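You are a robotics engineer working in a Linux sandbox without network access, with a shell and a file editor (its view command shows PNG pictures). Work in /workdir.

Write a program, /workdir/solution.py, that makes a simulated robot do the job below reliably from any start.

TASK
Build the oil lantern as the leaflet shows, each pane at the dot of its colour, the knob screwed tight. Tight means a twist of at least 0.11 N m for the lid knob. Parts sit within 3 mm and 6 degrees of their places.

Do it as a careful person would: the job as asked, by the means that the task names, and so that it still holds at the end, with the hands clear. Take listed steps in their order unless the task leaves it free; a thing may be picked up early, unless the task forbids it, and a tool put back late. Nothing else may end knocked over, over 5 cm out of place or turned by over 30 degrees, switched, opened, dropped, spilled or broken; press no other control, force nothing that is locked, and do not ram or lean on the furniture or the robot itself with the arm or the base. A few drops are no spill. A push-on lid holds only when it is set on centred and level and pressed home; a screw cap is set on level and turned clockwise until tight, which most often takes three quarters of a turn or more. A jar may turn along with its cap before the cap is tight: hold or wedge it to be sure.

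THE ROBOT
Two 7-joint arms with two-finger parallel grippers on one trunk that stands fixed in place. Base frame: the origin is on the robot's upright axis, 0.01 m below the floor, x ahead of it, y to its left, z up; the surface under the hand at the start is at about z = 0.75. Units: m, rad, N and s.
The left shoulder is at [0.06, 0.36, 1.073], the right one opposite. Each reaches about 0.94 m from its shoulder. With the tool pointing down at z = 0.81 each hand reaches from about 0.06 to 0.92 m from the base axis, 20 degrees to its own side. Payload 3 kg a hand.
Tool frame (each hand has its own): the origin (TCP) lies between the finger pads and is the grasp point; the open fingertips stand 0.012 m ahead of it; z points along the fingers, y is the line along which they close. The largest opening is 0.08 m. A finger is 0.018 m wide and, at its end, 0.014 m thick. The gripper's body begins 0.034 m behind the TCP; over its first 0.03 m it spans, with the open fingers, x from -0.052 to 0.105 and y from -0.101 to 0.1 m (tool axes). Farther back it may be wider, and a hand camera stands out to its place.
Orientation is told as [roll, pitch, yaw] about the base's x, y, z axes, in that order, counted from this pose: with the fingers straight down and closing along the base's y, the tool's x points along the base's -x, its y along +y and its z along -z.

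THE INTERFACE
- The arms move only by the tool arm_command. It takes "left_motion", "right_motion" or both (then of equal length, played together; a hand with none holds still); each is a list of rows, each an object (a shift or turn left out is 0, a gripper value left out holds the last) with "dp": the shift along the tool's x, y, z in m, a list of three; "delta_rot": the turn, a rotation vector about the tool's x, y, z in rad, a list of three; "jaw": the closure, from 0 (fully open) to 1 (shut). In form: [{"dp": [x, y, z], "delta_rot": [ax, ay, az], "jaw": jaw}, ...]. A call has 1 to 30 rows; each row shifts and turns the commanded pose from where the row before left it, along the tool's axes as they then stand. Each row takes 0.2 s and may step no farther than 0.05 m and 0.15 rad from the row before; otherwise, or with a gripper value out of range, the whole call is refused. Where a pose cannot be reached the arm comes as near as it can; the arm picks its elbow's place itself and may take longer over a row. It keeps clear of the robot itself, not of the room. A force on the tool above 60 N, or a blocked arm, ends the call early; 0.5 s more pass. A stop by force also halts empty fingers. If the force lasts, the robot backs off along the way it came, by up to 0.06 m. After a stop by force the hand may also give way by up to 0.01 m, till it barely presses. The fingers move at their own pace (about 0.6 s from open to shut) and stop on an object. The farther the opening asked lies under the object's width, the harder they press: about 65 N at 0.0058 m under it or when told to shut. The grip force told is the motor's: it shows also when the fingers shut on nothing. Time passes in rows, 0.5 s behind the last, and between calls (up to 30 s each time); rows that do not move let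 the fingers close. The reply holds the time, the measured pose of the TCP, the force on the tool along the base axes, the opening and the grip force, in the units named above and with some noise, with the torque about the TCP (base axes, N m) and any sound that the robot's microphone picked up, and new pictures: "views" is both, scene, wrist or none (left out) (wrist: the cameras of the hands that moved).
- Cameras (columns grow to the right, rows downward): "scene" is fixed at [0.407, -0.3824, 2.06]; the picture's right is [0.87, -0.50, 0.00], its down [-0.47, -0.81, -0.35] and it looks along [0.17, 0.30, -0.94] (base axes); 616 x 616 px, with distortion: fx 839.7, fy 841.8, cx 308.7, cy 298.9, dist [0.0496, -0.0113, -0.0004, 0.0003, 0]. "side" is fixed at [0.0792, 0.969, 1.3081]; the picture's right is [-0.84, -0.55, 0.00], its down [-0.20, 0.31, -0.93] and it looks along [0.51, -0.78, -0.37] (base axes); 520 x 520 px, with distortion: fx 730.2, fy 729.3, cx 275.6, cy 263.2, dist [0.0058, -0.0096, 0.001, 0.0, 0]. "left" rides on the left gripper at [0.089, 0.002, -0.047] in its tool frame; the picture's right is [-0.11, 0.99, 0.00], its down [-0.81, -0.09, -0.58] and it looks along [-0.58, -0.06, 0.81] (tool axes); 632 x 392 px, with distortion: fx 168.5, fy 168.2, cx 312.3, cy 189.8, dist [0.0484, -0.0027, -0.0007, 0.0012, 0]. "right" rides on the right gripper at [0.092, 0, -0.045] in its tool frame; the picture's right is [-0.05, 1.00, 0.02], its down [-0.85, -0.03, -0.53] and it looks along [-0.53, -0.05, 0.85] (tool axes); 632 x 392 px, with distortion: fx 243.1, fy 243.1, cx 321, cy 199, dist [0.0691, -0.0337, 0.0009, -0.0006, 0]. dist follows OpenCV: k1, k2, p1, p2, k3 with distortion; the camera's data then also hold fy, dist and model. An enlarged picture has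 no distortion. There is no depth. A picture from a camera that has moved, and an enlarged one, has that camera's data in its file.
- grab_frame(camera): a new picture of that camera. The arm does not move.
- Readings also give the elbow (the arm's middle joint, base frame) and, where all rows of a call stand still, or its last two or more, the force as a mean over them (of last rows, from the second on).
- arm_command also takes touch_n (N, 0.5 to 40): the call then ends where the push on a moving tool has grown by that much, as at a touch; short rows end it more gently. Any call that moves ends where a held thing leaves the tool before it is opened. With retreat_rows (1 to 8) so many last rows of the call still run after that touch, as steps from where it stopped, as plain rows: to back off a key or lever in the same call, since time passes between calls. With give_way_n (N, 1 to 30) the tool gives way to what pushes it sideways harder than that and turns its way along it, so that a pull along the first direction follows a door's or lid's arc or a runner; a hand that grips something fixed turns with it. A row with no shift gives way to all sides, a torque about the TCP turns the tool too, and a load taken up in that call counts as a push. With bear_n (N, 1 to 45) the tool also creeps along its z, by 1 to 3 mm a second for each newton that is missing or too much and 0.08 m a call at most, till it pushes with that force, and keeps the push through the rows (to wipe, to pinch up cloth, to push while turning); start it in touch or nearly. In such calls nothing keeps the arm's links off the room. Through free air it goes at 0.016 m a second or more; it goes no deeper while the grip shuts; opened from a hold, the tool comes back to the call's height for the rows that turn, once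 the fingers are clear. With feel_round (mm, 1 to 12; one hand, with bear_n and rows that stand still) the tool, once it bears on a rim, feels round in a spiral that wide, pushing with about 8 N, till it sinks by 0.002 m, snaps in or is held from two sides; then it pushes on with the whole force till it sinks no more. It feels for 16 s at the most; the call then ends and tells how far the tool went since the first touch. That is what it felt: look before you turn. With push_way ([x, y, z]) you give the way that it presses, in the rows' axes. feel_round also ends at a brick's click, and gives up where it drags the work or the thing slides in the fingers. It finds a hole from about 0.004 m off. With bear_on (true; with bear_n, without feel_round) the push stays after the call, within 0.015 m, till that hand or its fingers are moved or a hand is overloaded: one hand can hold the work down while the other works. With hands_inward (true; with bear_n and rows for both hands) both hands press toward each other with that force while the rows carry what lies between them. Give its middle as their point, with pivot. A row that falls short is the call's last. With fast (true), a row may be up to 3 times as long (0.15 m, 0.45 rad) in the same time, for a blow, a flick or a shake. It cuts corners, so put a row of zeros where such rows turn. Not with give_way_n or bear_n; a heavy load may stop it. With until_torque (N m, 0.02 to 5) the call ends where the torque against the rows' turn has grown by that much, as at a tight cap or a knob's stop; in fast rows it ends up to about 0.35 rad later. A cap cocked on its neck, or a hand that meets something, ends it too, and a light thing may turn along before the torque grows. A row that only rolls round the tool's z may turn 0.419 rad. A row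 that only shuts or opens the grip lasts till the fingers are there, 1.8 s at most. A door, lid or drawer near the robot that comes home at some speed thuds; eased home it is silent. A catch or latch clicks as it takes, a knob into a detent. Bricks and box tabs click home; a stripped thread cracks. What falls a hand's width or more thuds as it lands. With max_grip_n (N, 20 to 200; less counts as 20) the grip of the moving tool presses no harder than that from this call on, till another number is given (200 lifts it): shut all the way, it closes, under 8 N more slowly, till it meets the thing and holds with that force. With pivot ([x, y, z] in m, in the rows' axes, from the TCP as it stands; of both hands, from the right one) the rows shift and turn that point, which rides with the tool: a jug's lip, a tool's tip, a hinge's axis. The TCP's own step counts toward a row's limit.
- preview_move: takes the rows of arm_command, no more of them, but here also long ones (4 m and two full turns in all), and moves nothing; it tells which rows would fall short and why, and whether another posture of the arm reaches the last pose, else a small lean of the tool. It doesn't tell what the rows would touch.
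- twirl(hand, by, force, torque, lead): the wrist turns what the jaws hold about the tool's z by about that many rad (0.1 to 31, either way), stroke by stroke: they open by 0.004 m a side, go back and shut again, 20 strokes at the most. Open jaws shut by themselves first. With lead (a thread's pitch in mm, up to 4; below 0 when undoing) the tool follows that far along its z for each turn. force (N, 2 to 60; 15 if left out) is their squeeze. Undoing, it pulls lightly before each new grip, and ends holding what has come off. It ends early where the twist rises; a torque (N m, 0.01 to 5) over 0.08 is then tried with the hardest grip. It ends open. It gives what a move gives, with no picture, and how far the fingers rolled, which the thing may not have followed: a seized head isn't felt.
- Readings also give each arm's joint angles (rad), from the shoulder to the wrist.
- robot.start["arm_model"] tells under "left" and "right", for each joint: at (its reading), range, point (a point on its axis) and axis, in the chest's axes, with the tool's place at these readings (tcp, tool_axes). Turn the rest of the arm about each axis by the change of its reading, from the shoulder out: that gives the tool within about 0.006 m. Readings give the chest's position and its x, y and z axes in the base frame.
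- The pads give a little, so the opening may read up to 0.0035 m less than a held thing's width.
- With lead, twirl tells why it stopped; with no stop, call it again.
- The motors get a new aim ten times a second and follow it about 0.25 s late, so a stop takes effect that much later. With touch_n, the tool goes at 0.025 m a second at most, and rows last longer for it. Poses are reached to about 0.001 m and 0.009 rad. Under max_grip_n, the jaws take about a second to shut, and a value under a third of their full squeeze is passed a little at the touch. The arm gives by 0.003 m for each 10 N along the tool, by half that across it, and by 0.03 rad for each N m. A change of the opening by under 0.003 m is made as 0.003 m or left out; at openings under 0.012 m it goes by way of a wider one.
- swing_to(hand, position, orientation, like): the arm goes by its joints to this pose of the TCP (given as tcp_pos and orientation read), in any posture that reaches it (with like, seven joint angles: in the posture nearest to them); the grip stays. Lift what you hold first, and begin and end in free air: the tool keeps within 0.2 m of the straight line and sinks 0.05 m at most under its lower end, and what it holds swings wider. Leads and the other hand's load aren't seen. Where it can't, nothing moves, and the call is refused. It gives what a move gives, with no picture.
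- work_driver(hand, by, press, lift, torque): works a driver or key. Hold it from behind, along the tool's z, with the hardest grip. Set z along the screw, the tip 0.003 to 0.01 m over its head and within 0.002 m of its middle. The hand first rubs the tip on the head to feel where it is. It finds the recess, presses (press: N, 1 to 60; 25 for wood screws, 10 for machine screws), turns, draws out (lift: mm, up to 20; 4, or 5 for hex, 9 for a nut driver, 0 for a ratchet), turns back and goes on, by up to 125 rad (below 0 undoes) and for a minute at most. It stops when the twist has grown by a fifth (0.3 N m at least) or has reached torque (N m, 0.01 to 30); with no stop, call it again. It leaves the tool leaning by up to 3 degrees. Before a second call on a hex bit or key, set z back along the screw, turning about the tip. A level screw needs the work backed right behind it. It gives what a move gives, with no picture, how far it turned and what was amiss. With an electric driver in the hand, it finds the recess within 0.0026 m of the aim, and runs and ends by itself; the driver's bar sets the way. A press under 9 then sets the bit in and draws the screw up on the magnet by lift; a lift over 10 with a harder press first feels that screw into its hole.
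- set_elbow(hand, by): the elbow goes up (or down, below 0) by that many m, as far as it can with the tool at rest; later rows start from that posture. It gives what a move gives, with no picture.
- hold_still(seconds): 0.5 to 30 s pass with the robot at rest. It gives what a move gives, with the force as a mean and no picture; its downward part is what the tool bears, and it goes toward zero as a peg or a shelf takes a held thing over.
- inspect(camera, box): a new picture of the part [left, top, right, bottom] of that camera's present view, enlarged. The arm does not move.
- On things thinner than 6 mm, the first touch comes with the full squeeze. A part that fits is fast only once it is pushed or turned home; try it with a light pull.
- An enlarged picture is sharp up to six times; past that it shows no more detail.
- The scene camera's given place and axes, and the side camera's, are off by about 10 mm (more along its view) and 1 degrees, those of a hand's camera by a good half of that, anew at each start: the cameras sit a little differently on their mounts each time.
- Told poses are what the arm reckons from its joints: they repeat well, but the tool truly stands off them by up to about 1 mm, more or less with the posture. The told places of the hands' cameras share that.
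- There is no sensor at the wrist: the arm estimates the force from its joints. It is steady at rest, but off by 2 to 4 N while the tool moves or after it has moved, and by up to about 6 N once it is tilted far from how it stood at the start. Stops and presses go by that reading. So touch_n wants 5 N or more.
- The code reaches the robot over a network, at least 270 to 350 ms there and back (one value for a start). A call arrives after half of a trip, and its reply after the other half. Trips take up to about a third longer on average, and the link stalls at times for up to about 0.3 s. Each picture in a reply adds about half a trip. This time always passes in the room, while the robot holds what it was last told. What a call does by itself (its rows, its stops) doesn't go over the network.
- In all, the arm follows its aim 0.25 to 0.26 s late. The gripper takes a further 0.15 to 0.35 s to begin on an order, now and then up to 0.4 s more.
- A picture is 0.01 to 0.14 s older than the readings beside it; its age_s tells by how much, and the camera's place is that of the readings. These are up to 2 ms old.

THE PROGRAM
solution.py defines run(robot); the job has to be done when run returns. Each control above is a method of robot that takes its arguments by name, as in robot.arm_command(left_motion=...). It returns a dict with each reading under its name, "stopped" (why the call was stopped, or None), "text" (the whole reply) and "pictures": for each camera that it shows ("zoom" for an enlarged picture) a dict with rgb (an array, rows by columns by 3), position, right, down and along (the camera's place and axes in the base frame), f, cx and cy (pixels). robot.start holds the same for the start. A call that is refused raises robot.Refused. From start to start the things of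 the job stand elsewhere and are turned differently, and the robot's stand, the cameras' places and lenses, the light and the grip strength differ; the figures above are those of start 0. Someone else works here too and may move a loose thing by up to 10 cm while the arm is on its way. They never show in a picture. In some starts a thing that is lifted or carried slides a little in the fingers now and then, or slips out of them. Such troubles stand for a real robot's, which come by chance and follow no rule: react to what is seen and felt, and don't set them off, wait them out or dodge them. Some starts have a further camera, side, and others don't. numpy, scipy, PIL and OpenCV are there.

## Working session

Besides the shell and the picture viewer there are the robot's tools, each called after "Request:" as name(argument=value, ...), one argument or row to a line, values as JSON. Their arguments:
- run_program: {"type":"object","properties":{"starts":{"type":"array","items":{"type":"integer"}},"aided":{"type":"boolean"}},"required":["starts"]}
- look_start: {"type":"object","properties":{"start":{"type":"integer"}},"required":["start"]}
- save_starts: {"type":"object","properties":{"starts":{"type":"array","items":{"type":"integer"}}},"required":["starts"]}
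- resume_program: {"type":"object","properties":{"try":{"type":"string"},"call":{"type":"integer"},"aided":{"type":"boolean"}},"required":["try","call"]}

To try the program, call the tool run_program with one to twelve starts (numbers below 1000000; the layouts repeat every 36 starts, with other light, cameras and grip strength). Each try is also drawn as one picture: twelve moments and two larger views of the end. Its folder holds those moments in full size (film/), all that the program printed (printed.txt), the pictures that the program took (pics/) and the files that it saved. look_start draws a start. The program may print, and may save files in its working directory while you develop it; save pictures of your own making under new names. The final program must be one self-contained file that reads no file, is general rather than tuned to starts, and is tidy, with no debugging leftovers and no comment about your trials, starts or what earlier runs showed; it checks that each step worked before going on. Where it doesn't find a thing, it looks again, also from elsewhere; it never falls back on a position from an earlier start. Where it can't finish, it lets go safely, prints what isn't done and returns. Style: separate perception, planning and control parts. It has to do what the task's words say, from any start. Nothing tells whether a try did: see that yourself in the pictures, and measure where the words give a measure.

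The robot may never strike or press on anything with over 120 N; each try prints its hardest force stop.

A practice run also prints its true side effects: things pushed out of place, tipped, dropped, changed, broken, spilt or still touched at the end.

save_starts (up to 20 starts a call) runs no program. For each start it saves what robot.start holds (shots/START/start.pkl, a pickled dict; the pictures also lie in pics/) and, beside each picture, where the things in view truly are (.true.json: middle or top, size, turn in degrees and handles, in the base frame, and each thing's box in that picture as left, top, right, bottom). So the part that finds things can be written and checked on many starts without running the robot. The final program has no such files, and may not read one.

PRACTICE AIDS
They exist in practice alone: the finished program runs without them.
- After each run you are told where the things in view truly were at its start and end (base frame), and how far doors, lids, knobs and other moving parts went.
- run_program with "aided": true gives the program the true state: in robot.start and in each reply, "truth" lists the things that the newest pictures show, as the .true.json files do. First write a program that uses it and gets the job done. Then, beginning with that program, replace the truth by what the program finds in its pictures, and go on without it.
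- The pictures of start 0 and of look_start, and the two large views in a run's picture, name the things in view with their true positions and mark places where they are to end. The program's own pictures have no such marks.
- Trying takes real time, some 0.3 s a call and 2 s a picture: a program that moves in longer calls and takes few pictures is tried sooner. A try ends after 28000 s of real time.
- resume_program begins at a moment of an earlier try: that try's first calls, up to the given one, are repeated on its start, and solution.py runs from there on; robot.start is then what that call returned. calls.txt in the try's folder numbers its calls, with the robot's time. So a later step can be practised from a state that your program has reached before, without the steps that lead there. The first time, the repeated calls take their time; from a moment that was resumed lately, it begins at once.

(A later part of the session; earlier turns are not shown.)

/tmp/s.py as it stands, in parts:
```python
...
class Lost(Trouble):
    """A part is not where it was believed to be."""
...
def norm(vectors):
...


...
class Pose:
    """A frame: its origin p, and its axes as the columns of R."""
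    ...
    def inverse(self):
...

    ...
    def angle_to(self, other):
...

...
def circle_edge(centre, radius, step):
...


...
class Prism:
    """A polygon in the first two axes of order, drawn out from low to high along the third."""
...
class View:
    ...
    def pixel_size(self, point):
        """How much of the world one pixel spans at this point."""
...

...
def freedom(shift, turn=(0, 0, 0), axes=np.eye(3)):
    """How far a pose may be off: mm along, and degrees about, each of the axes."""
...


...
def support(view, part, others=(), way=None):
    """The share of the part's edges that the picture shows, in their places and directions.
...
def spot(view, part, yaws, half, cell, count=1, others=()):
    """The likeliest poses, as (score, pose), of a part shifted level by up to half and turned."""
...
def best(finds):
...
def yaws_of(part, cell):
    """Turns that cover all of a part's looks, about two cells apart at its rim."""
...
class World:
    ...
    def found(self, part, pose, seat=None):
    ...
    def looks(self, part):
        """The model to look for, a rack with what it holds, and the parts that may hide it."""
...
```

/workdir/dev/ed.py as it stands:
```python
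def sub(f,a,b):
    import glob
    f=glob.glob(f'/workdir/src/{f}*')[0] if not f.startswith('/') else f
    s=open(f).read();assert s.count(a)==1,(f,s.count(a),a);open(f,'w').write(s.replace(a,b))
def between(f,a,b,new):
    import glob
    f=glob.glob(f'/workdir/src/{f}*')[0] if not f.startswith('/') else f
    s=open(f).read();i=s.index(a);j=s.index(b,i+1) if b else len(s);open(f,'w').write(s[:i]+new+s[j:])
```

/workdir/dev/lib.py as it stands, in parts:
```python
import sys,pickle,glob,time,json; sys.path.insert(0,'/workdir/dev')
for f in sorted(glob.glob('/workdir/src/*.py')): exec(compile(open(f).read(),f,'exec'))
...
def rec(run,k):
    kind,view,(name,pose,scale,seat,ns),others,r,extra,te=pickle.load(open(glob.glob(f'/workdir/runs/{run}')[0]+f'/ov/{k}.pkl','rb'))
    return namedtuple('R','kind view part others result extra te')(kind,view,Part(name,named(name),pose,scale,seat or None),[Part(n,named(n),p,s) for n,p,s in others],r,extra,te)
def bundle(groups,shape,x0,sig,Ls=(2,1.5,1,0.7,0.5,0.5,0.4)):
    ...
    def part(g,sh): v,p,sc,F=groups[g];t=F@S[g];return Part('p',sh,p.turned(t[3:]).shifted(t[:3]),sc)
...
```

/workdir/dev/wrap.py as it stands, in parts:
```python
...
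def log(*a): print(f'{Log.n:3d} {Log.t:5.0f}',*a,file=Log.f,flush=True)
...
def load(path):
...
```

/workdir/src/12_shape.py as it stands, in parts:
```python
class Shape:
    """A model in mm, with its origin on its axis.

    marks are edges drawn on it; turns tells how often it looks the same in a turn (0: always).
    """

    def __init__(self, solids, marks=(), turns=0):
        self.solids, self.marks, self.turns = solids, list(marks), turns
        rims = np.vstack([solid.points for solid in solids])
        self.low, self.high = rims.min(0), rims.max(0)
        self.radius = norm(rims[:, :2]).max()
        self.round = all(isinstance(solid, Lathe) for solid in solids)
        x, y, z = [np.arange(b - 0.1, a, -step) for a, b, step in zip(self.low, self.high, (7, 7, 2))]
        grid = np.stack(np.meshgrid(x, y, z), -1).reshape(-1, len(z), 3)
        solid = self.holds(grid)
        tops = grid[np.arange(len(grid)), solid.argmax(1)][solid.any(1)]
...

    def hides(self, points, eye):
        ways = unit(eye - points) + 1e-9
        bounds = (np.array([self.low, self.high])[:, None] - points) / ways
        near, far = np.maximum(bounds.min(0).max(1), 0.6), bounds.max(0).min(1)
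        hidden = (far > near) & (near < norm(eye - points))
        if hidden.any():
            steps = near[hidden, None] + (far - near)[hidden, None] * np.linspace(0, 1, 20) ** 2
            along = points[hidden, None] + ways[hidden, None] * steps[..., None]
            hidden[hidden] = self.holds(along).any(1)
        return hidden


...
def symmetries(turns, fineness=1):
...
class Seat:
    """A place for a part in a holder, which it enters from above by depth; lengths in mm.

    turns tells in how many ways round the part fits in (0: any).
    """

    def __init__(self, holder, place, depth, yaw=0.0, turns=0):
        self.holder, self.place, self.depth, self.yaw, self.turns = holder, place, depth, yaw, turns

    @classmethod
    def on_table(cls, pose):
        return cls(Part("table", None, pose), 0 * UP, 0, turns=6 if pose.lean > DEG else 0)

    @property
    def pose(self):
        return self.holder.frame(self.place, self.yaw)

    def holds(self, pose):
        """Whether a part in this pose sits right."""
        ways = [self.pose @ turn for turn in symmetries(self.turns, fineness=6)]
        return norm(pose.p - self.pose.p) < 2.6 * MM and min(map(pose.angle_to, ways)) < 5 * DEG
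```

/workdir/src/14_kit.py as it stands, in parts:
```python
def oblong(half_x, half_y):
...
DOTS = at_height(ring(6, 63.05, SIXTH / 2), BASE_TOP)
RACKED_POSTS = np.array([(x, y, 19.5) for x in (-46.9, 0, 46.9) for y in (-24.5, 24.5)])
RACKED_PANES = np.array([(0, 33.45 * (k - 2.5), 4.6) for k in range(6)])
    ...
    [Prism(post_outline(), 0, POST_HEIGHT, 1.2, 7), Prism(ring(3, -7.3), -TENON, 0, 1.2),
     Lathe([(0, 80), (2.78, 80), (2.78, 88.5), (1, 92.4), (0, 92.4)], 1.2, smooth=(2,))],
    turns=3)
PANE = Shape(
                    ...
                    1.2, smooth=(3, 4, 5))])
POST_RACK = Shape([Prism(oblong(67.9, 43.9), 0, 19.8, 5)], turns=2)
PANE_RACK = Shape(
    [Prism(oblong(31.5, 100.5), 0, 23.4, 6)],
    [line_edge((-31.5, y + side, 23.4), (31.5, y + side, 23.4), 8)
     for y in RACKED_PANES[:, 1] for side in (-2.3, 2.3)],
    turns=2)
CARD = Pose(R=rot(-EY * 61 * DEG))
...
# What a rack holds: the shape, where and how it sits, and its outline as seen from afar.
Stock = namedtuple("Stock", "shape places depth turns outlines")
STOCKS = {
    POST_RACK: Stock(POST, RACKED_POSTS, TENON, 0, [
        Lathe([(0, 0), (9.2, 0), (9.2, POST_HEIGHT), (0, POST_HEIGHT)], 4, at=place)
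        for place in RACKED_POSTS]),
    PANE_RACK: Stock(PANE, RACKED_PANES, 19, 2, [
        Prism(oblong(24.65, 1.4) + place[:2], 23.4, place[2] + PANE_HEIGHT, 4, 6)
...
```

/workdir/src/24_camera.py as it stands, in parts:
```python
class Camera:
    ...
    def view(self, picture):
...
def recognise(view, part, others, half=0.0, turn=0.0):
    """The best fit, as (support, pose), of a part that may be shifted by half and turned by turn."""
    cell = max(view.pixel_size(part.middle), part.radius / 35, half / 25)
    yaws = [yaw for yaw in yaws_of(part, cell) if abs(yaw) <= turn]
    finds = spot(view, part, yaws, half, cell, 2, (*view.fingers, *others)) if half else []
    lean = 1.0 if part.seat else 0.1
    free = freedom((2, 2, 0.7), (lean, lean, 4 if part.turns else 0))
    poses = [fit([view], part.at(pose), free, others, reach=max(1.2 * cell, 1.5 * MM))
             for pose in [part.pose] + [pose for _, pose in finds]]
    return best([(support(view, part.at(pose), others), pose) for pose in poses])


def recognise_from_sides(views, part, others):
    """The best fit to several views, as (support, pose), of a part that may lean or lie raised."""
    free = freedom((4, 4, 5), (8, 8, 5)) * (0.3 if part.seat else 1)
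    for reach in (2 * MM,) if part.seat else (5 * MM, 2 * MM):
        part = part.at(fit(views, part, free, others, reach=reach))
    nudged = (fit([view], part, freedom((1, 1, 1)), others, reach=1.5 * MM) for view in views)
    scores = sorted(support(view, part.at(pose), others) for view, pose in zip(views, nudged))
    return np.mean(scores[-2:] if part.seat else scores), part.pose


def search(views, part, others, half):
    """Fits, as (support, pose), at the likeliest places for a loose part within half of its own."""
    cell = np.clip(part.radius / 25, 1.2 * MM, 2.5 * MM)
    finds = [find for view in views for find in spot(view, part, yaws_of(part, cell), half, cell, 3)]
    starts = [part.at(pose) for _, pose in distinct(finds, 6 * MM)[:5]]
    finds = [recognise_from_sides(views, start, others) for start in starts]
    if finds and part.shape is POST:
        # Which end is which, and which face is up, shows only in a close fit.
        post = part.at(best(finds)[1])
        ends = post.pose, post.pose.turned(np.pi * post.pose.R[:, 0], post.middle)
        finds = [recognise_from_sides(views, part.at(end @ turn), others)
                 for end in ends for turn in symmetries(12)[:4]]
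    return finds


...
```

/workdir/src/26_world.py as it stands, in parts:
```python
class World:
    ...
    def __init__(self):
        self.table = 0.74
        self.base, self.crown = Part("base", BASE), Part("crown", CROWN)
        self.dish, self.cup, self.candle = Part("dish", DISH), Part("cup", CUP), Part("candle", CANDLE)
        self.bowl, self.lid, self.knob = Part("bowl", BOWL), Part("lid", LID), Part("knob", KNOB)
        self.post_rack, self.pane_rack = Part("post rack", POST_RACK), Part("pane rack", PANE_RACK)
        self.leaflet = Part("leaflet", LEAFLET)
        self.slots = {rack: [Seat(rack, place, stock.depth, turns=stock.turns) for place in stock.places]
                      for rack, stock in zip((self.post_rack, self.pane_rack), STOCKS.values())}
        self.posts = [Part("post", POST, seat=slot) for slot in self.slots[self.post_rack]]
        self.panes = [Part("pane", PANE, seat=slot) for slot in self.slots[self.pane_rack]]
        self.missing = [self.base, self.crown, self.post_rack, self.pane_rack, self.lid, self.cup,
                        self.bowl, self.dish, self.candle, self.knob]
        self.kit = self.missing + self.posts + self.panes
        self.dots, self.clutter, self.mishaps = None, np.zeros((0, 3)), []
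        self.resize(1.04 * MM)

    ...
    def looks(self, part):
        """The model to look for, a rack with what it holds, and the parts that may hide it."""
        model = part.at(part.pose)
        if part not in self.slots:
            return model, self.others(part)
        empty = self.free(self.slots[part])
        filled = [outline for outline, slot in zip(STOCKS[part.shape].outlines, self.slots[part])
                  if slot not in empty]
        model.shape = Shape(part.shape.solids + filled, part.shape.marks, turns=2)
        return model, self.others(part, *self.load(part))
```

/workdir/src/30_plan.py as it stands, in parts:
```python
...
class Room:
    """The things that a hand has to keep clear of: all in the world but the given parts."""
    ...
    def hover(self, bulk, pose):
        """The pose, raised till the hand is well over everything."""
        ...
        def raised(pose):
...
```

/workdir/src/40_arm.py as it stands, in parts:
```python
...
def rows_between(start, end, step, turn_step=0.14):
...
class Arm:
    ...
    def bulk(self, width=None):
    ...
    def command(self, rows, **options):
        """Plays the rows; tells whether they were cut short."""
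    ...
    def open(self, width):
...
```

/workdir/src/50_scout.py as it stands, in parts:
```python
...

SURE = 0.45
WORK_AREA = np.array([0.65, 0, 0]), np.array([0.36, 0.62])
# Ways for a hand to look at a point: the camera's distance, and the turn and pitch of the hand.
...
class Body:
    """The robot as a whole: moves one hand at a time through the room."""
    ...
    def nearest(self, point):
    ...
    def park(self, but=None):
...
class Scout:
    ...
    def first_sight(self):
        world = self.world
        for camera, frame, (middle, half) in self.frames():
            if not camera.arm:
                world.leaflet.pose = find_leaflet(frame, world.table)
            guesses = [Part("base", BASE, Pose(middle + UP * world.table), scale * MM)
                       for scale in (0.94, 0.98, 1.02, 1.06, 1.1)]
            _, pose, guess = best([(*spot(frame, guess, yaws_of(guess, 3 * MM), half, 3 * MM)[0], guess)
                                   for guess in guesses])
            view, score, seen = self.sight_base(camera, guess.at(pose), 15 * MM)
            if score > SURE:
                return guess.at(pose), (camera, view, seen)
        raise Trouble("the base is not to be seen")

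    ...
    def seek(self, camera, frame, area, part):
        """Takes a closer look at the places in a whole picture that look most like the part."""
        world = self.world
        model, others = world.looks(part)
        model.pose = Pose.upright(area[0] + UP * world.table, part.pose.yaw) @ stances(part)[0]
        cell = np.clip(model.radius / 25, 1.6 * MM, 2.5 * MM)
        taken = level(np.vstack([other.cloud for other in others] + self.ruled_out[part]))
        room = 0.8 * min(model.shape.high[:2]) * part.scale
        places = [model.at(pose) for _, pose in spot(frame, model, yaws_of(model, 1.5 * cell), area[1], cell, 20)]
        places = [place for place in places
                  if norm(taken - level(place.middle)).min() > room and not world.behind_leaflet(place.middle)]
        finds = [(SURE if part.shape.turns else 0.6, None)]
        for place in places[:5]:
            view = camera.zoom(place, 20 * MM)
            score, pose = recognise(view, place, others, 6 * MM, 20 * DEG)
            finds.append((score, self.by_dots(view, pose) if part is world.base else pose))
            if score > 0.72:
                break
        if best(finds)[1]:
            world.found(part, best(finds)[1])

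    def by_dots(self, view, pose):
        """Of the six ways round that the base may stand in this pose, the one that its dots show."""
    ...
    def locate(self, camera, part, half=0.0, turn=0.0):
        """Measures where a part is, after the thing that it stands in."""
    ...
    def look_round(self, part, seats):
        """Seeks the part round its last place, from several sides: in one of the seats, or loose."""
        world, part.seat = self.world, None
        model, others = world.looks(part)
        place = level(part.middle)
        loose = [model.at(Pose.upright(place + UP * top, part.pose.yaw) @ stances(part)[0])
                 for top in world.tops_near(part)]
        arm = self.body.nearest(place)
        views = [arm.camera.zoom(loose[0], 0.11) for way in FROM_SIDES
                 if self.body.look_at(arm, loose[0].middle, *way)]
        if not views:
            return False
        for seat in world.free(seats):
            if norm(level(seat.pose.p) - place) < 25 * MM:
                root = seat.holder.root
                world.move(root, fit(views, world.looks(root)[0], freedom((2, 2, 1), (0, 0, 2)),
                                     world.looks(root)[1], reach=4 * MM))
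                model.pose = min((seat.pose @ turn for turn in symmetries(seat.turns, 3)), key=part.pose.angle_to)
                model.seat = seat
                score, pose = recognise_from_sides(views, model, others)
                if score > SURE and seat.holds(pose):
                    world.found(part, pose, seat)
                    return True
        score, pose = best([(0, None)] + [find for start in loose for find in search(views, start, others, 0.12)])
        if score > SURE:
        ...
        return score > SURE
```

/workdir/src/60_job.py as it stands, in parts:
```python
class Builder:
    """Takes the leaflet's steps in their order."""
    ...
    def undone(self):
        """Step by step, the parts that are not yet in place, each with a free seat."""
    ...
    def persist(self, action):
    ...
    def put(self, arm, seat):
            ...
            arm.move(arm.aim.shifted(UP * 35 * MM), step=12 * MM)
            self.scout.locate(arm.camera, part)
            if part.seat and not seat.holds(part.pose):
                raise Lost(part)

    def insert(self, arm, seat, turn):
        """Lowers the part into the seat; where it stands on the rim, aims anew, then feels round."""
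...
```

```bash
cd /workdir && cat > /tmp/e.py <<'EOF'
import sys; sys.path.insert(0,'/workdir/dev')
from ed import *
sub('14','POST_RACK = Shape([Prism(oblong(67.9, 43.9), 0, 19.8, 5)], turns=2)','''POST_RACK = Shape(
    [Prism(oblong(67.9, 44.4), 0, 19.8, 7)], [circle_edge(place, 6.9, 3) for place in RACKED_POSTS],
    turns=2)''')
sub('14','(x, y, 19.5) for x in (-46.9, 0, 46.9) for y in (-24.5, 24.5)','(x, y, 19.7) for x in (-46.85, 0, 46.85) for y in (-24.35, 24.35)')
sub('14','(9.2, POST_HEIGHT), (0, POST_HEIGHT)], 4, at=place)','(9.2, POST_HEIGHT), (0, POST_HEIGHT)], 4, (2,), place)')
EOF
python3 /tmp/e.py; cd dev; cat > t11.py <<'EOF'
from lib import *
import re,wrap as W
for s in (7,13,2,10,12,8):
    d=f'/workdir/runs/029_start{s}';snaps=sorted(int(f.split('/')[-1][:-4]) for f in glob.glob(d+'/snap/*'));o=[]
    for l in list(open(d+'/log.txt'))[:330]:
        if m:=re.search(r'^ *(\d+) .*#(\d+) see post rack (\S+)',l):
            b,_=W.load(d+f'/snap/{max(k for k in snaps if k<=int(m[1]))}.pkl');R=rec(d[14:],int(m[2]));p=b.world.post_rack;p.scale=R.part.scale;p.pose=R.part.pose
            model=b.world.looks(p)[0];sc,pose=recognise(R.view,model,R.others,*R.extra['args'])
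            o.append(f"{m[3][2:]}>{sc*100:.0f}")
    print(s,*o[:26])
EOF
python3 t11.py; grep -h -E 'see (pane rack|lid)' ../runs/029_start{9,10,7}/log.txt | awk '$1<90{printf "%s:%s ",$3,($5=="lid"?"L"$6:$7)}'
```

```text
7 62>76 40>47 40>51 30>25 25>25 46>46 42>42 39>41 39>47 41>51 23>26 10>8 32>33 16>16 11>10 12>9 11>11 13>9 08>8 08>7 07>7 09>9 09>6 17>15 36>39 12>12
13 61>72 29>29 35>43 37>42 27>31 58>63 52>59 57>71 47>55 51>61 49>59 45>67 41>63 53>64 54>66 54>74 57>74 52>81 63>80
2 60>67 38>40 27>29 27>28 34>41 52>50 46>51 55>66 52>65 55>57 57>53 56>67 56>68 51>70 58>73 70>82 60>84
10 55>64 28>22 35>40 27>24 33>39 61>69 59>69 57>73 55>63 54>66 58>66 58>66 59>69 56>73 56>68 67>89 58>85
12 59>63 25>29 05>5 36>40 33>36 52>51 48>60 53>69 55>63 57>69 55>71 55>65 62>77 61>78 64>81 64>85
8 65>70 09>9 10>8 09>8 09>8 51>51 51>57 55>64 47>56 53>57 55>69 68>82 55>71 55>69 56>83 57>77
#27:0.70 #28:0.38 #29:0.54 #30:0.47 #31:0.36 #32:L0.83 #43:0.76 #27:0.67 #28:0.56 #29:0.56 #30:0.37 #31:0.48 #32:L0.86 #27:0.74 #28:L0.39 #29:L0.26 #30:L0.85 
```

```bash
cd /workdir && cat > /tmp/e.py <<'EOF'
import sys; sys.path.insert(0,'/workdir/dev')
from ed import *
sub('12','''    marks are edges drawn on it; turns tells how often it looks the same in a turn (0: always).
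    """

    def __init__(self, solids, marks=(), turns=0):
        self.solids, self.marks, self.turns = solids, list(marks), turns''','''    marks are edges drawn on it; turns tells how often it looks the same in a turn (0: always);
    sure is the share of its edges that a picture has to show for it to count as seen.
    """

    def __init__(self, solids, marks=(), turns=0, sure=0.45):
        self.solids, self.marks, self.turns, self.sure = solids, list(marks), turns, sure''')
sub('12','''    turns tells in how many ways round the part fits in (0: any).
    """

    def __init__(self, holder, place, depth, yaw=0.0, turns=0):
        self.holder, self.place, self.depth, self.yaw, self.turns = holder, place, depth, yaw, turns
''','''    turns tells in how many ways round the part fits in (0: any), play how far it may lean in it.
    """

    def __init__(self, holder, place, depth, yaw=0.0, turns=0, play=0.0):
        self.holder, self.place, self.depth = holder, place, depth
        self.yaw, self.turns, self.play = yaw, turns, play
''')
between('12','    def holds(self, pose):',None,'''    def nearest(self, pose):
        """Of the poses in which a part sits squarely in the seat, the one nearest to this."""
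        return min((self.pose @ turn for turn in symmetries(self.turns, fineness=6)), key=pose.angle_to)

    def holds(self, pose):
        """Whether a part in this pose sits right."""
        return (norm(pose.p - self.pose.p) < 2.6 * MM + 0.06 * self.play
                and pose.angle_to(self.nearest(pose)) < 5 * DEG + self.play)
''')
sub('12','''    def hides(self, points, eye):
        local = self.pose.local''','''    def leanings(self):
        """The part as it is, and leaning as its seat allows."""
        play = self.seat.play if self.seat else 0
        return [self.at(self.pose @ Pose(R=rot(EX * share * play)))
                for share in ((0, 1, -1, 0.5, -0.5) if play else (0,))]

    def hides(self, points, eye):
        local = self.pose.local''')
sub('14','"shape places depth turns outlines"','"shape places depth turns play outlines"')
sub('14','TENON, 0, [','TENON, 0, 0, [')
sub('14','19, 2, [','19, 2, 5 * DEG, [')
sub('14','''for place in RACKED_POSTS],
    turns=2)''','''for place in RACKED_POSTS],
    turns=2, sure=0.3)''')
sub('14','''(-2.3, 2.3)],
    turns=2)''','''(-2.3, 2.3)],
    turns=2, sure=0.35)''')
sub('14','''smooth=(2,))],
    turns=3)''','''smooth=(2,))],
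    turns=3, sure=0.33)''')
sub('26','''[Seat(rack, place, stock.depth, turns=stock.turns) for place in stock.places]''','''[Seat(rack, place, stock.depth, 0, stock.turns, stock.play)
                             for place in stock.places]''')
sub('26','part.shape.marks, turns=2)','part.shape.marks, 2, part.shape.sure)')
between('24','    cell = max(view.pixel_size(part.middle), part.radius / 35','def search(','''    cell = max(view.pixel_size(part.middle), part.radius / 35, half / 25)
    yaws = [yaw for yaw in yaws_of(part, cell) if abs(yaw) <= turn]
    lean = 1.0 if part.seat or part.pose.lean > 3 * DEG else 0.1
    free, finds = freedom((2, 2, 0.7), (lean, lean, 4 if part.turns else 0)), []
    for start in part.leanings():
        places = spot(view, start, yaws, half, cell, 2, (*view.fingers, *others)) if half else []
        for _, pose in [(0, start.pose)] + places:
            pose = fit([view], part.at(pose), free, others, reach=max(1.2 * cell, 1.5 * MM))
            finds.append((support(view, part.at(pose), others), pose))
        if best(finds)[0] > 0.75:
            break
    return best(finds)


def recognise_from_sides(views, part, others):
    """The best fit to several views, as (support, pose), of a part that may lean or lie raised."""
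    free = freedom((4, 4, 5), (8, 8, 5)) * (0.3 if part.seat else 1)
    for reach in (3 * MM, 1.5 * MM) if part.seat else (5 * MM, 2 * MM):
        part = part.at(fit(views, part, free, others, reach=reach))
    nudged = (fit([view], part, freedom((1, 1, 1)), others, reach=1.5 * MM) for view in views)
    scores = sorted(support(view, part.at(pose), others) for view, pose in zip(views, nudged))
    return np.mean(scores[-2:] if part.seat else scores), part.pose


''')
sub('50','SURE = 0.45\n','')
s=open('/workdir/src/50_scout.py').read()
s=s.replace('if score > SURE:\n                return guess','if score > BASE.sure:\n                return guess').replace('if score > SURE:\n                        take_in','if score > BASE.sure:\n                        take_in')
s=s.replace('(SURE if part.shape.turns else 0.6, None)','(part.shape.sure + 0.15, None)').replace('SURE','part.shape.sure')
open('/workdir/src/50_scout.py','w').write(s)
between('50','                model.pose = min((seat.pose',None,'''                model.pose, model.seat = seat.nearest(part.pose), seat
                score, pose = best(recognise_from_sides(views, start, others) for start in model.leanings())
                if score > part.shape.sure and seat.holds(pose):
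                    world.found(part, pose, seat)
                    return True
        finds = [find for start in loose for find in search(views, start, others, 0.12)]
        _, pose = best([(part.shape.sure + 0.08, None)] + finds)
        if pose:
            world.found(part, self.by_dots(views[0], pose) if part is world.base else pose)
        return bool(pose)
''')
sub('60','            self.scout.locate(arm.camera, part)\n','            self.scout.locate(arm.camera, part, 0 if part.root is self.world.base else 4 * MM)\n')
sub('/workdir/dev/lib.py','seat or None)','Seat(None,0,0) if seat else None)')
open('/workdir/dev/drop.py','w').write('''import wrap as W,os
from wrap import L,np
def run(robot,picks=None,resume=None):
    rng=np.random.default_rng(int(os.getcwd().split('start')[-1])+int(os.getcwd().split('/')[-1][:3])*100);count={};done=set()
    picks=picks or {('post',1),('post',4),('pane',2),('pane',5)}|{(n,0) for n in rng.choice(['cup','candle','crown','bowl','lid','knob'],2,False)}
    f=L.Body.go_over
    def g(body,arm,pose,width=None):
        part=arm.held
        if part and part not in done:
            done.add(part);kind=part.name.split()[-1];count[kind]=count.get(kind,-1)+1
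            if (kind,count[kind]) in picks:
                room=L.Room(body.world,part);route=room.route(arm.bulk(),arm.aim,room.hover(arm.bulk(),pose))
                route=route[:max(3,int(len(route)*rng.uniform(.35,.85)))]
                rows=sum((L.rows_between(a,b,.045) for a,b in zip([arm.aim,*route],route)),[]);rows[max(len(rows)-3,0)]['jaw']=max(0,1-(arm.width+.012)/.08)
                arm.held=None;arm.command(rows);arm.aim=arm.pose;part.pose=arm.pose@arm.grip.inverse();W.log('TROUBLE x DROP',part.name);e=L.Lost(part);e.told=1;raise e
        return f(body,arm,pose,width)
    L.Body.go_over=g
    def assemble(b):
        fails=0
        while not b.tight and fails<4:
            try: b.persist(b.advance)
            except L.Trouble as e:
                fails+=1;w=b.world
                bad=w.missing[:1] or [p for ws in b.undone()[:1] for p,_ in ws][:1]
                W.log('TROUBLE x FAILED',[p.name for p in bad])
                if any(a.held for a in b.body.arms.values()): raise
                for p in bad:
                    for s in b.steps: s.pop(p,None)
                    if p in w.missing: w.missing.remove(p);w.kit.remove(p)
                    if p.name in('cup','crown','bowl','lid','knob'):
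                        if p.name!='cup': return
                        b.steps[2].clear()
        b.body.park()
    L.Builder.assemble=assemble;L.Builder.TRIES=4
    W.run(robot,resume=resume,job=assemble if resume else None)
''')
EOF
python3 /tmp/e.py; cat > solution.py <<'EOF'
import sys; sys.path.insert(0,'/workdir/dev')
import drop
def run(robot): drop.run(robot)
EOF
cd dev; cat > t12.py <<'EOF'
from lib import *
R=rec('029_start0',199);R.part.seat.play=5*DEG;print(recognise(R.view,R.part,R.others,4*MM)[0])
EOF
python3 t12.py; python3 plansim.py 029_start0
```

```text
0.7851094559335088
029_start0 yel:R3 pur:R4 blu:R13/23e>rack blu:R3 red:R18/38e>rack no hand can bring the green pane to its place 7
```

Request:
run_program(
  starts=[1,3,14,15,16,17,18,19],
  aided=true,
)

```text
start 1: the program ran to its end; ended at 1855 s after 1065 calls; force stops 0; side effects: ol post5 was dropped, not set down; picture: runs/030_start1/film.png
truly, at the start (base frame, m): grooved post middle [0.466, 0.148, 0.794], turned -102.0 degrees; grooved post middle [0.475, 0.099, 0.794], turned 118.0 degrees; grooved post middle [0.513, 0.157, 0.794], turned 101.0 degrees; grooved post middle [0.522, 0.108, 0.794], turned 109.0 degrees; grooved post middle [0.56, 0.165, 0.794], turned 129.0 degrees; grooved post middle [0.569, 0.117, 0.794], turned -92.0 degrees; red pane middle [0.6, -0.161, 0.778], turned 100.0 degrees; orange pane middle [0.77, -0.13, 0.778], turned 100.0 degrees; yellow pane middle [0.702, -0.142, 0.778], turned -80.0 degrees; green pane middle [0.668, -0.149, 0.778], turned 100.0 degrees; blue pane middle [0.736, -0.136, 0.778], turned -80.0 degrees; purple pane middle [0.634, -0.155, 0.778], turned 100.0 degrees; drip dish middle [0.461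, 0.38, 0.74], turned 102.0 degrees; candle cup middle [0.754, -0.294, 0.744], turned -33.0 degrees; votive candle middle [0.522, 0.262, 0.749], turned 81.0 degrees; lantern crown middle [0.462, -0.289, 0.738], turned -105.0 degrees
truly, at the end (base frame, m): grooved post middle [0.672, -0.004, 0.79], turned -110.0 degrees; grooved post middle [0.642, 0.039, 0.759], turned 21.0 degrees; grooved post middle [0.469, 0.142, 0.763], turned 63.0 degrees; grooved post middle [0.558, 0.163, 0.794], turned 40.0 degrees; grooved post middle [0.651, -0.06, 0.79], turned -170.0 degrees; grooved post middle [0.552, 0.065, 0.742], turned 111.0 degrees; red pane middle [0.6, -0.161, 0.778], turned 100.0 degrees; orange pane middle [0.77, -0.13, 0.778], turned 100.0 degrees; yellow pane middle [0.702, -0.142, 0.778], turned -80.0 degrees; green pane middle [0.668, -0.149, 0.778], turned 100.0 degrees; blue pane middle [0.736, -0.136, 0.778], turned -80.0 degrees; purple pane middle [0.634, -0.155, 0.778], turned 100.0 degrees; drip dish middle [0.612, -0.014, 0.752], turned 37.0 degrees; candle cup middle [0.613, -0.014, 0.759], turned -23.0 degrees; votive candle middle [0.533, 0.139, 0.772], turned 56.0 degrees; lantern crown middle [0.462, -0.289, 0.738], turned -105.0 degrees

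start 3: the program ran to its end; ended at 1696 s after 1049 calls; force stops 0; side effects: ol post1 was dropped, not set down; picture: runs/030_start3/film.png
truly, at the start (base frame, m): grooved post middle [0.63, 0.182, 0.796], turned 67.0 degrees; grooved post middle [0.656, 0.14, 0.796], turned 34.0 degrees; grooved post middle [0.67, 0.208, 0.796], turned -83.0 degrees; grooved post middle [0.697, 0.166, 0.796], turned -169.0 degrees; grooved post middle [0.71, 0.234, 0.796], turned -37.0 degrees; grooved post middle [0.737, 0.192, 0.796], turned 145.0 degrees; red pane middle [0.778, -0.22, 0.78], turned 79.0 degrees; orange pane middle [0.643, -0.193, 0.78], turned 79.0 degrees; yellow pane middle [0.677, -0.2, 0.78], turned 79.0 degrees; green pane middle [0.609, -0.186, 0.78], turned 79.0 degrees; blue pane middle [0.744, -0.213, 0.78], turned -101.0 degrees; purple pane middle [0.71, -0.206, 0.78], turned -101.0 degrees; drip dish middle [0.811, 0.166, 0.743], turned -125.0 degrees; candle cup middle [0.805, -0.005, 0.746], turned -34.0 degrees; votive candle middle [0.885, 0.28, 0.752], turned -49.0 degrees; lantern crown middle [0.539, -0.344, 0.74], turned -88.0 degrees
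truly, at the end (base frame, m):

start 14: the program ran to its end; ended at 1163 s after 574 calls; force stops 0; side effects: none; picture: runs/030_start14/film.png
truly, at the start (base frame, m): grooved post middle [0.619, 0.062, 0.8], turned 105.0 degrees; grooved post middle [0.603, 0.015, 0.8], turned 91.0 degrees; grooved post middle [0.663, 0.047, 0.8], turned -106.0 degrees; grooved post middle [0.648, 0.001, 0.8], turned -131.0 degrees; grooved post middle [0.708, 0.032, 0.8], turned 73.0 degrees; grooved post middle [0.692, -0.014, 0.8], turned 44.0 degrees; red pane middle [0.583, -0.318, 0.784], turned -92.0 degrees; orange pane middle [0.616, -0.319, 0.784], turned 88.0 degrees; yellow pane middle [0.549, -0.316, 0.784], turned 88.0 degrees; green pane middle [0.65, -0.32, 0.784], turned -92.0 degrees; blue pane middle [0.684, -0.322, 0.784], turned 88.0 degrees; purple pane middle [0.717, -0.323, 0.784], turned 88.0 degrees; drip dish middle [0.822, -0.095, 0.748], turned 142.0 degrees; candle cup middle [0.501, -0.158, 0.751], turned 109.0 degrees; votive candle middle [0.858, 0.113, 0.757], turned -70.0 degrees; lantern crown middle [0.548, -0.476, 0.745], turned -68.0 degrees
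truly, at the end (base frame, m): grooved post middle [0.845, -0.236, 0.749], turned -175.0 degrees; grooved post middle [0.778, -0.181, 0.796], turned 119.0 degrees; grooved post middle [0.749, -0.131, 0.796], turned -179.0 degrees; grooved post middle [0.749, -0.232, 0.796], turned -60.0 degrees; grooved post middle [0.808, -0.117, 0.749], turned 72.0 degrees; grooved post middle [0.691, -0.231, 0.796], turned 1.0 degrees; red pane middle [0.666, -0.148, 0.758], turned 3.0 degrees; orange pane middle [0.674, -0.202, 0.797], turned 120.0 degrees; yellow pane middle [0.721, -0.231, 0.795], turned 180.0 degrees; green pane middle [0.796, -0.372, 0.742], turned 16.0 degrees; blue pane middle [0.764, -0.156, 0.795], turned 120.0 degrees; purple pane middle [0.72, -0.131, 0.795], turned 1.0 degrees; drip dish middle [0.72, -0.181, 0.759], turned 127.0 degrees; candle cup middle [0.721, -0.181, 0.766], turned 48.0 degrees; votive candle middle [0.72, -0.182, 0.775], turned 142.0 degrees; lantern crown middle [0.548, -0.476, 0.745], turned -68.0 degrees

start 15: the program ran to its end; ended at 1847 s after 888 calls; force stops 0; side effects: none; picture: runs/030_start15/film.png
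truly, at the start (base frame, m): grooved post middle [0.655, 0.312, 0.802], turned -9.0 degrees; grooved post middle [0.666, 0.264, 0.802], turned 174.0 degrees; grooved post middle [0.701, 0.323, 0.802], turned 20.0 degrees; grooved post middle [0.712, 0.275, 0.802], turned -179.0 degrees; grooved post middle [0.747, 0.334, 0.802], turned -130.0 degrees; grooved post middle [0.758, 0.285, 0.802], turned -152.0 degrees; red pane middle [0.775, -0.104, 0.786], turned 79.0 degrees; orange pane middle [0.708, -0.09, 0.786], turned 79.0 degrees; yellow pane middle [0.742, -0.097, 0.786], turned -101.0 degrees; green pane middle [0.842, -0.118, 0.786], turned 79.0 degrees; blue pane middle [0.675, -0.083, 0.786], turned -101.0 degrees; purple pane middle [0.809, -0.111, 0.786], turned 79.0 degrees; drip dish middle [0.626, 0.378, 0.749], turned 70.0 degrees; candle cup middle [0.799, 0.194, 0.752], turned 11.0 degrees; votive candle middle [0.497, 0.161, 0.758], turned -9.0 degrees; lantern crown middle [0.679, -0.299, 0.746], turned -27.0 degrees
truly, at the end (base frame, m): grooved post middle [0.766, 0.109, 0.798], turned -119.0 degrees; grooved post middle [0.66, 0.135, 0.767], turned -173.0 degrees; grooved post middle [0.737, 0.053, 0.799], turned 62.0 degrees; grooved post middle [0.735, 0.159, 0.798], turned 62.0 degrees; grooved post middle [0.775, 0.202, 0.75], turned -76.0 degrees; grooved post middle [0.601, 0.05, 0.75], turned 84.0 degrees; red pane middle [0.604, 0.09, 0.754], turned 78.0 degrees; orange pane middle [0.705, 0.051, 0.8], turned -177.0 degrees; yellow pane middle [0.752, 0.082, 0.797], turned -118.0 degrees; green pane middle [0.838, -0.118, 0.786], turned 78.0 degrees; blue pane middle [0.706, 0.158, 0.797], turned -179.0 degrees; purple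 pane middle [0.671, 0.049, 0.761], turned 84.0 degrees; drip dish middle [0.706, 0.107, 0.76], turned 56.0 degrees; candle cup middle [0.707, 0.108, 0.768], turned -6.0 degrees; votive candle middle [0.707, 0.108, 0.777], turned -83.0 degrees; lantern crown middle [0.679, -0.299, 0.746], turned -27.0 degrees

start 16: the simulator could not run this start; take another

start 17: the program ran to its end; ended at 1414 s after 752 calls; force stops 0; side effects: none; picture: runs/030_start17/film.png
truly, at the start (base frame, m): grooved post middle [0.668, 0.301, 0.802], turned -129.0 degrees; grooved post middle [0.668, 0.253, 0.802], turned 130.0 degrees; grooved post middle [0.714, 0.302, 0.802], turned 139.0 degrees; grooved post middle [0.715, 0.254, 0.802], turned 159.0 degrees; grooved post middle [0.76, 0.302, 0.802], turned -83.0 degrees; grooved post middle [0.761, 0.254, 0.802], turned -161.0 degrees; red pane middle [0.754, -0.123, 0.786], turned -65.0 degrees; orange pane middle [0.724, -0.137, 0.786], turned 115.0 degrees; yellow pane middle [0.784, -0.109, 0.786], turned 115.0 degrees; green pane middle [0.694, -0.151, 0.786], turned 115.0 degrees; blue pane middle [0.633, -0.179, 0.786], turned -65.0 degrees; purple pane middle [0.663, -0.165, 0.786], turned 115.0 degrees; drip dish middle [0.736, -0.246, 0.75], turned 145.0 degrees; candle cup middle [0.586, 0.142, 0.754], turned -162.0 degrees; votive candle middle [0.486, 0.286, 0.759], turned 73.0 degrees; lantern crown middle [0.554, -0.25, 0.748], turned -83.0 degrees
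truly, at the end (base frame, m): grooved post middle [0.748, 0.07, 0.798], turned -130.0 degrees; grooved post middle [0.621, 0.19, 0.752], turned 138.0 degrees; grooved post middle [0.728, 0.123, 0.798], turned 50.0 degrees; grooved post middle [0.711, 0.026, 0.798], turned 169.0 degrees; grooved post middle [0.641, 0.155, 0.752], turned -56.0 degrees; grooved post middle [0.672, 0.133, 0.798], turned -130.0 degrees; red pane middle [0.645, 0.062, 0.797], turned -70.0 degrees; orange pane middle [0.667, -0.027, 0.744], turned 55.0 degrees; yellow pane middle [0.73, 0.047, 0.797], turned 50.0 degrees; green pane middle [0.762, -0.133, 0.768], turned 88.0 degrees; blue pane middle [0.7, 0.128, 0.797], turned 171.0 degrees; purple pane middle [0.653, 0.111, 0.797], turned 50.0 degrees; drip dish middle [0.691, 0.079, 0.761], turned 121.0 degrees; candle cup middle [0.692, 0.079, 0.769], turned 178.0 degrees; votive candle middle [0.693, 0.079, 0.777], turned 86.0 degrees; lantern crown middle [0.554, -0.25, 0.748], turned -83.0 degrees

start 18: the program ran to its end; ended at 1660 s after 843 calls; force stops 0; side effects: none; picture: runs/030_start18/film.png
truly, at the start (base frame, m): grooved post middle [0.607, 0.132, 0.79], turned -5.0 degrees; grooved post middle [0.636, 0.093, 0.79], turned -109.0 degrees; grooved post middle [0.645, 0.16, 0.79], turned -21.0 degrees; grooved post middle [0.674, 0.121, 0.79], turned 175.0 degrees; grooved post middle [0.682, 0.187, 0.79], turned 120.0 degrees; grooved post middle [0.711, 0.148, 0.79], turned 22.0 degrees; red pane middle [0.754, -0.197, 0.774], turned 87.0 degrees; orange pane middle [0.687, -0.193, 0.774], turned -93.0 degrees; yellow pane middle [0.721, -0.195, 0.774], turned 87.0 degrees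; green pane middle [0.654, -0.191, 0.774], turned 87.0 degrees; blue pane middle [0.821, -0.2, 0.774], turned 87.0 degrees; purple pane middle [0.788, -0.198, 0.774], turned -93.0 degrees; drip dish middle [0.778, -0.401, 0.738], turned -43.0 degrees; candle cup middle [0.85, 0.063, 0.741], turned -117.0 degrees; votive candle middle [0.516, 0.091, 0.747], turned -29.0 degrees; lantern crown middle [0.491, -0.363, 0.735], turned -89.0 degrees
truly, at the end (base frame, m): grooved post middle [0.517, 0.031, 0.739], turned 171.0 degrees; grooved post middle [0.716, -0.019, 0.786], turned -93.0 degrees; grooved post middle [0.713, -0.077, 0.786], turned -33.0 degrees; grooved post middle [0.745, 0.088, 0.739], turned -95.0 degrees; grooved post middle [0.668, 0.012, 0.786], turned 86.0 degrees; grooved post middle [0.662, -0.103, 0.786], turned 28.0 degrees; red pane middle [0.567, -0.04, 0.742], turned 86.0 degrees; orange pane middle [0.731, -0.128, 0.741], turned 73.0 degrees; yellow pane middle [0.688, -0.09, 0.785], turned 27.0 degrees; green pane middle [0.715, -0.048, 0.785], turned 87.0 degrees; blue pane middle [0.825, -0.129, 0.732], turned 79.0 degrees; purple pane middle [0.642, 0.0, 0.785], turned -153.0 degrees; drip dish middle [0.665, -0.046, 0.749], turned 89.0 degrees; candle cup middle [0.664, -0.047, 0.756], turned -150.0 degrees; votive candle middle [0.665, -0.047, 0.765], turned -136.0 degrees; lantern crown middle [0.491, -0.363, 0.735], turned -89.0 degrees

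start 19: the program ran to its end; ended at 1686 s after 943 calls; force stops 0; side effects: ol post4 was dropped, not set down; picture: runs/030_start19/film.png
truly, at the start (base frame, m): grooved post middle [0.662, 0.279, 0.811], turned -116.0 degrees; grooved post middle [0.653, 0.227, 0.811], turned -23.0 degrees; grooved post middle [0.712, 0.271, 0.811], turned -112.0 degrees; grooved post middle [0.703, 0.218, 0.811], turned 162.0 degrees; grooved post middle [0.762, 0.263, 0.811], turned 119.0 degrees; grooved post middle [0.753, 0.211, 0.811], turned 178.0 degrees; red pane middle [0.745, -0.171, 0.794], turned 84.0 degrees; orange pane middle [0.818, -0.179, 0.794], turned -96.0 degrees; yellow pane middle [0.709, -0.167, 0.794], turned 84.0 degrees; green pane middle [0.636, -0.159, 0.794], turned 84.0 degrees; blue pane middle [0.782, -0.175, 0.794], turned -96.0 degrees; purple pane middle [0.673, -0.163, 0.794], turned 84.0 degrees; drip dish middle [0.546, 0.188, 0.755], turned -57.0 degrees; candle cup middle [0.841, 0.255, 0.759], turned 93.0 degrees; votive candle middle [0.804, -0.274, 0.764], turned 119.0 degrees; lantern crown middle [0.65, -0.316, 0.752], turned -94.0 degrees
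truly, at the end (base frame, m): grooved post middle [0.766, 0.036, 0.807], turned -180.0 degrees; grooved post middle [0.797, -0.019, 0.807], turned 0.0 degrees; grooved post middle [0.766, -0.073, 0.807], turned -63.0 degrees; grooved post middle [0.7, 0.09, 0.767], turned 161.0 degrees; grooved post middle [0.776, 0.072, 0.771], turned 164.0 degrees; grooved post middle [0.704, 0.036, 0.807], turned -119.0 degrees; red pane middle [0.725, -0.104, 0.763], turned -111.0 degrees; orange pane middle [0.735, -0.064, 0.806], turned 159.0 degrees; yellow pane middle [0.781, -0.046, 0.806], turned 59.0 degrees; green pane middle [0.637, -0.077, 0.759], turned 89.0 degrees; blue pane middle [0.735, 0.036, 0.806], turned -179.0 degrees; purple pane middle [0.688, 0.009, 0.806], turned 59.0 degrees; drip dish middle [0.734, -0.017, 0.767], turned -102.0 degrees; candle cup middle [0.735, -0.017, 0.775], turned -163.0 degrees; votive candle middle [0.736, -0.017, 0.785], turned 14.0 degrees; lantern crown middle [0.65, -0.316, 0.752], turned -94.0 degrees
```

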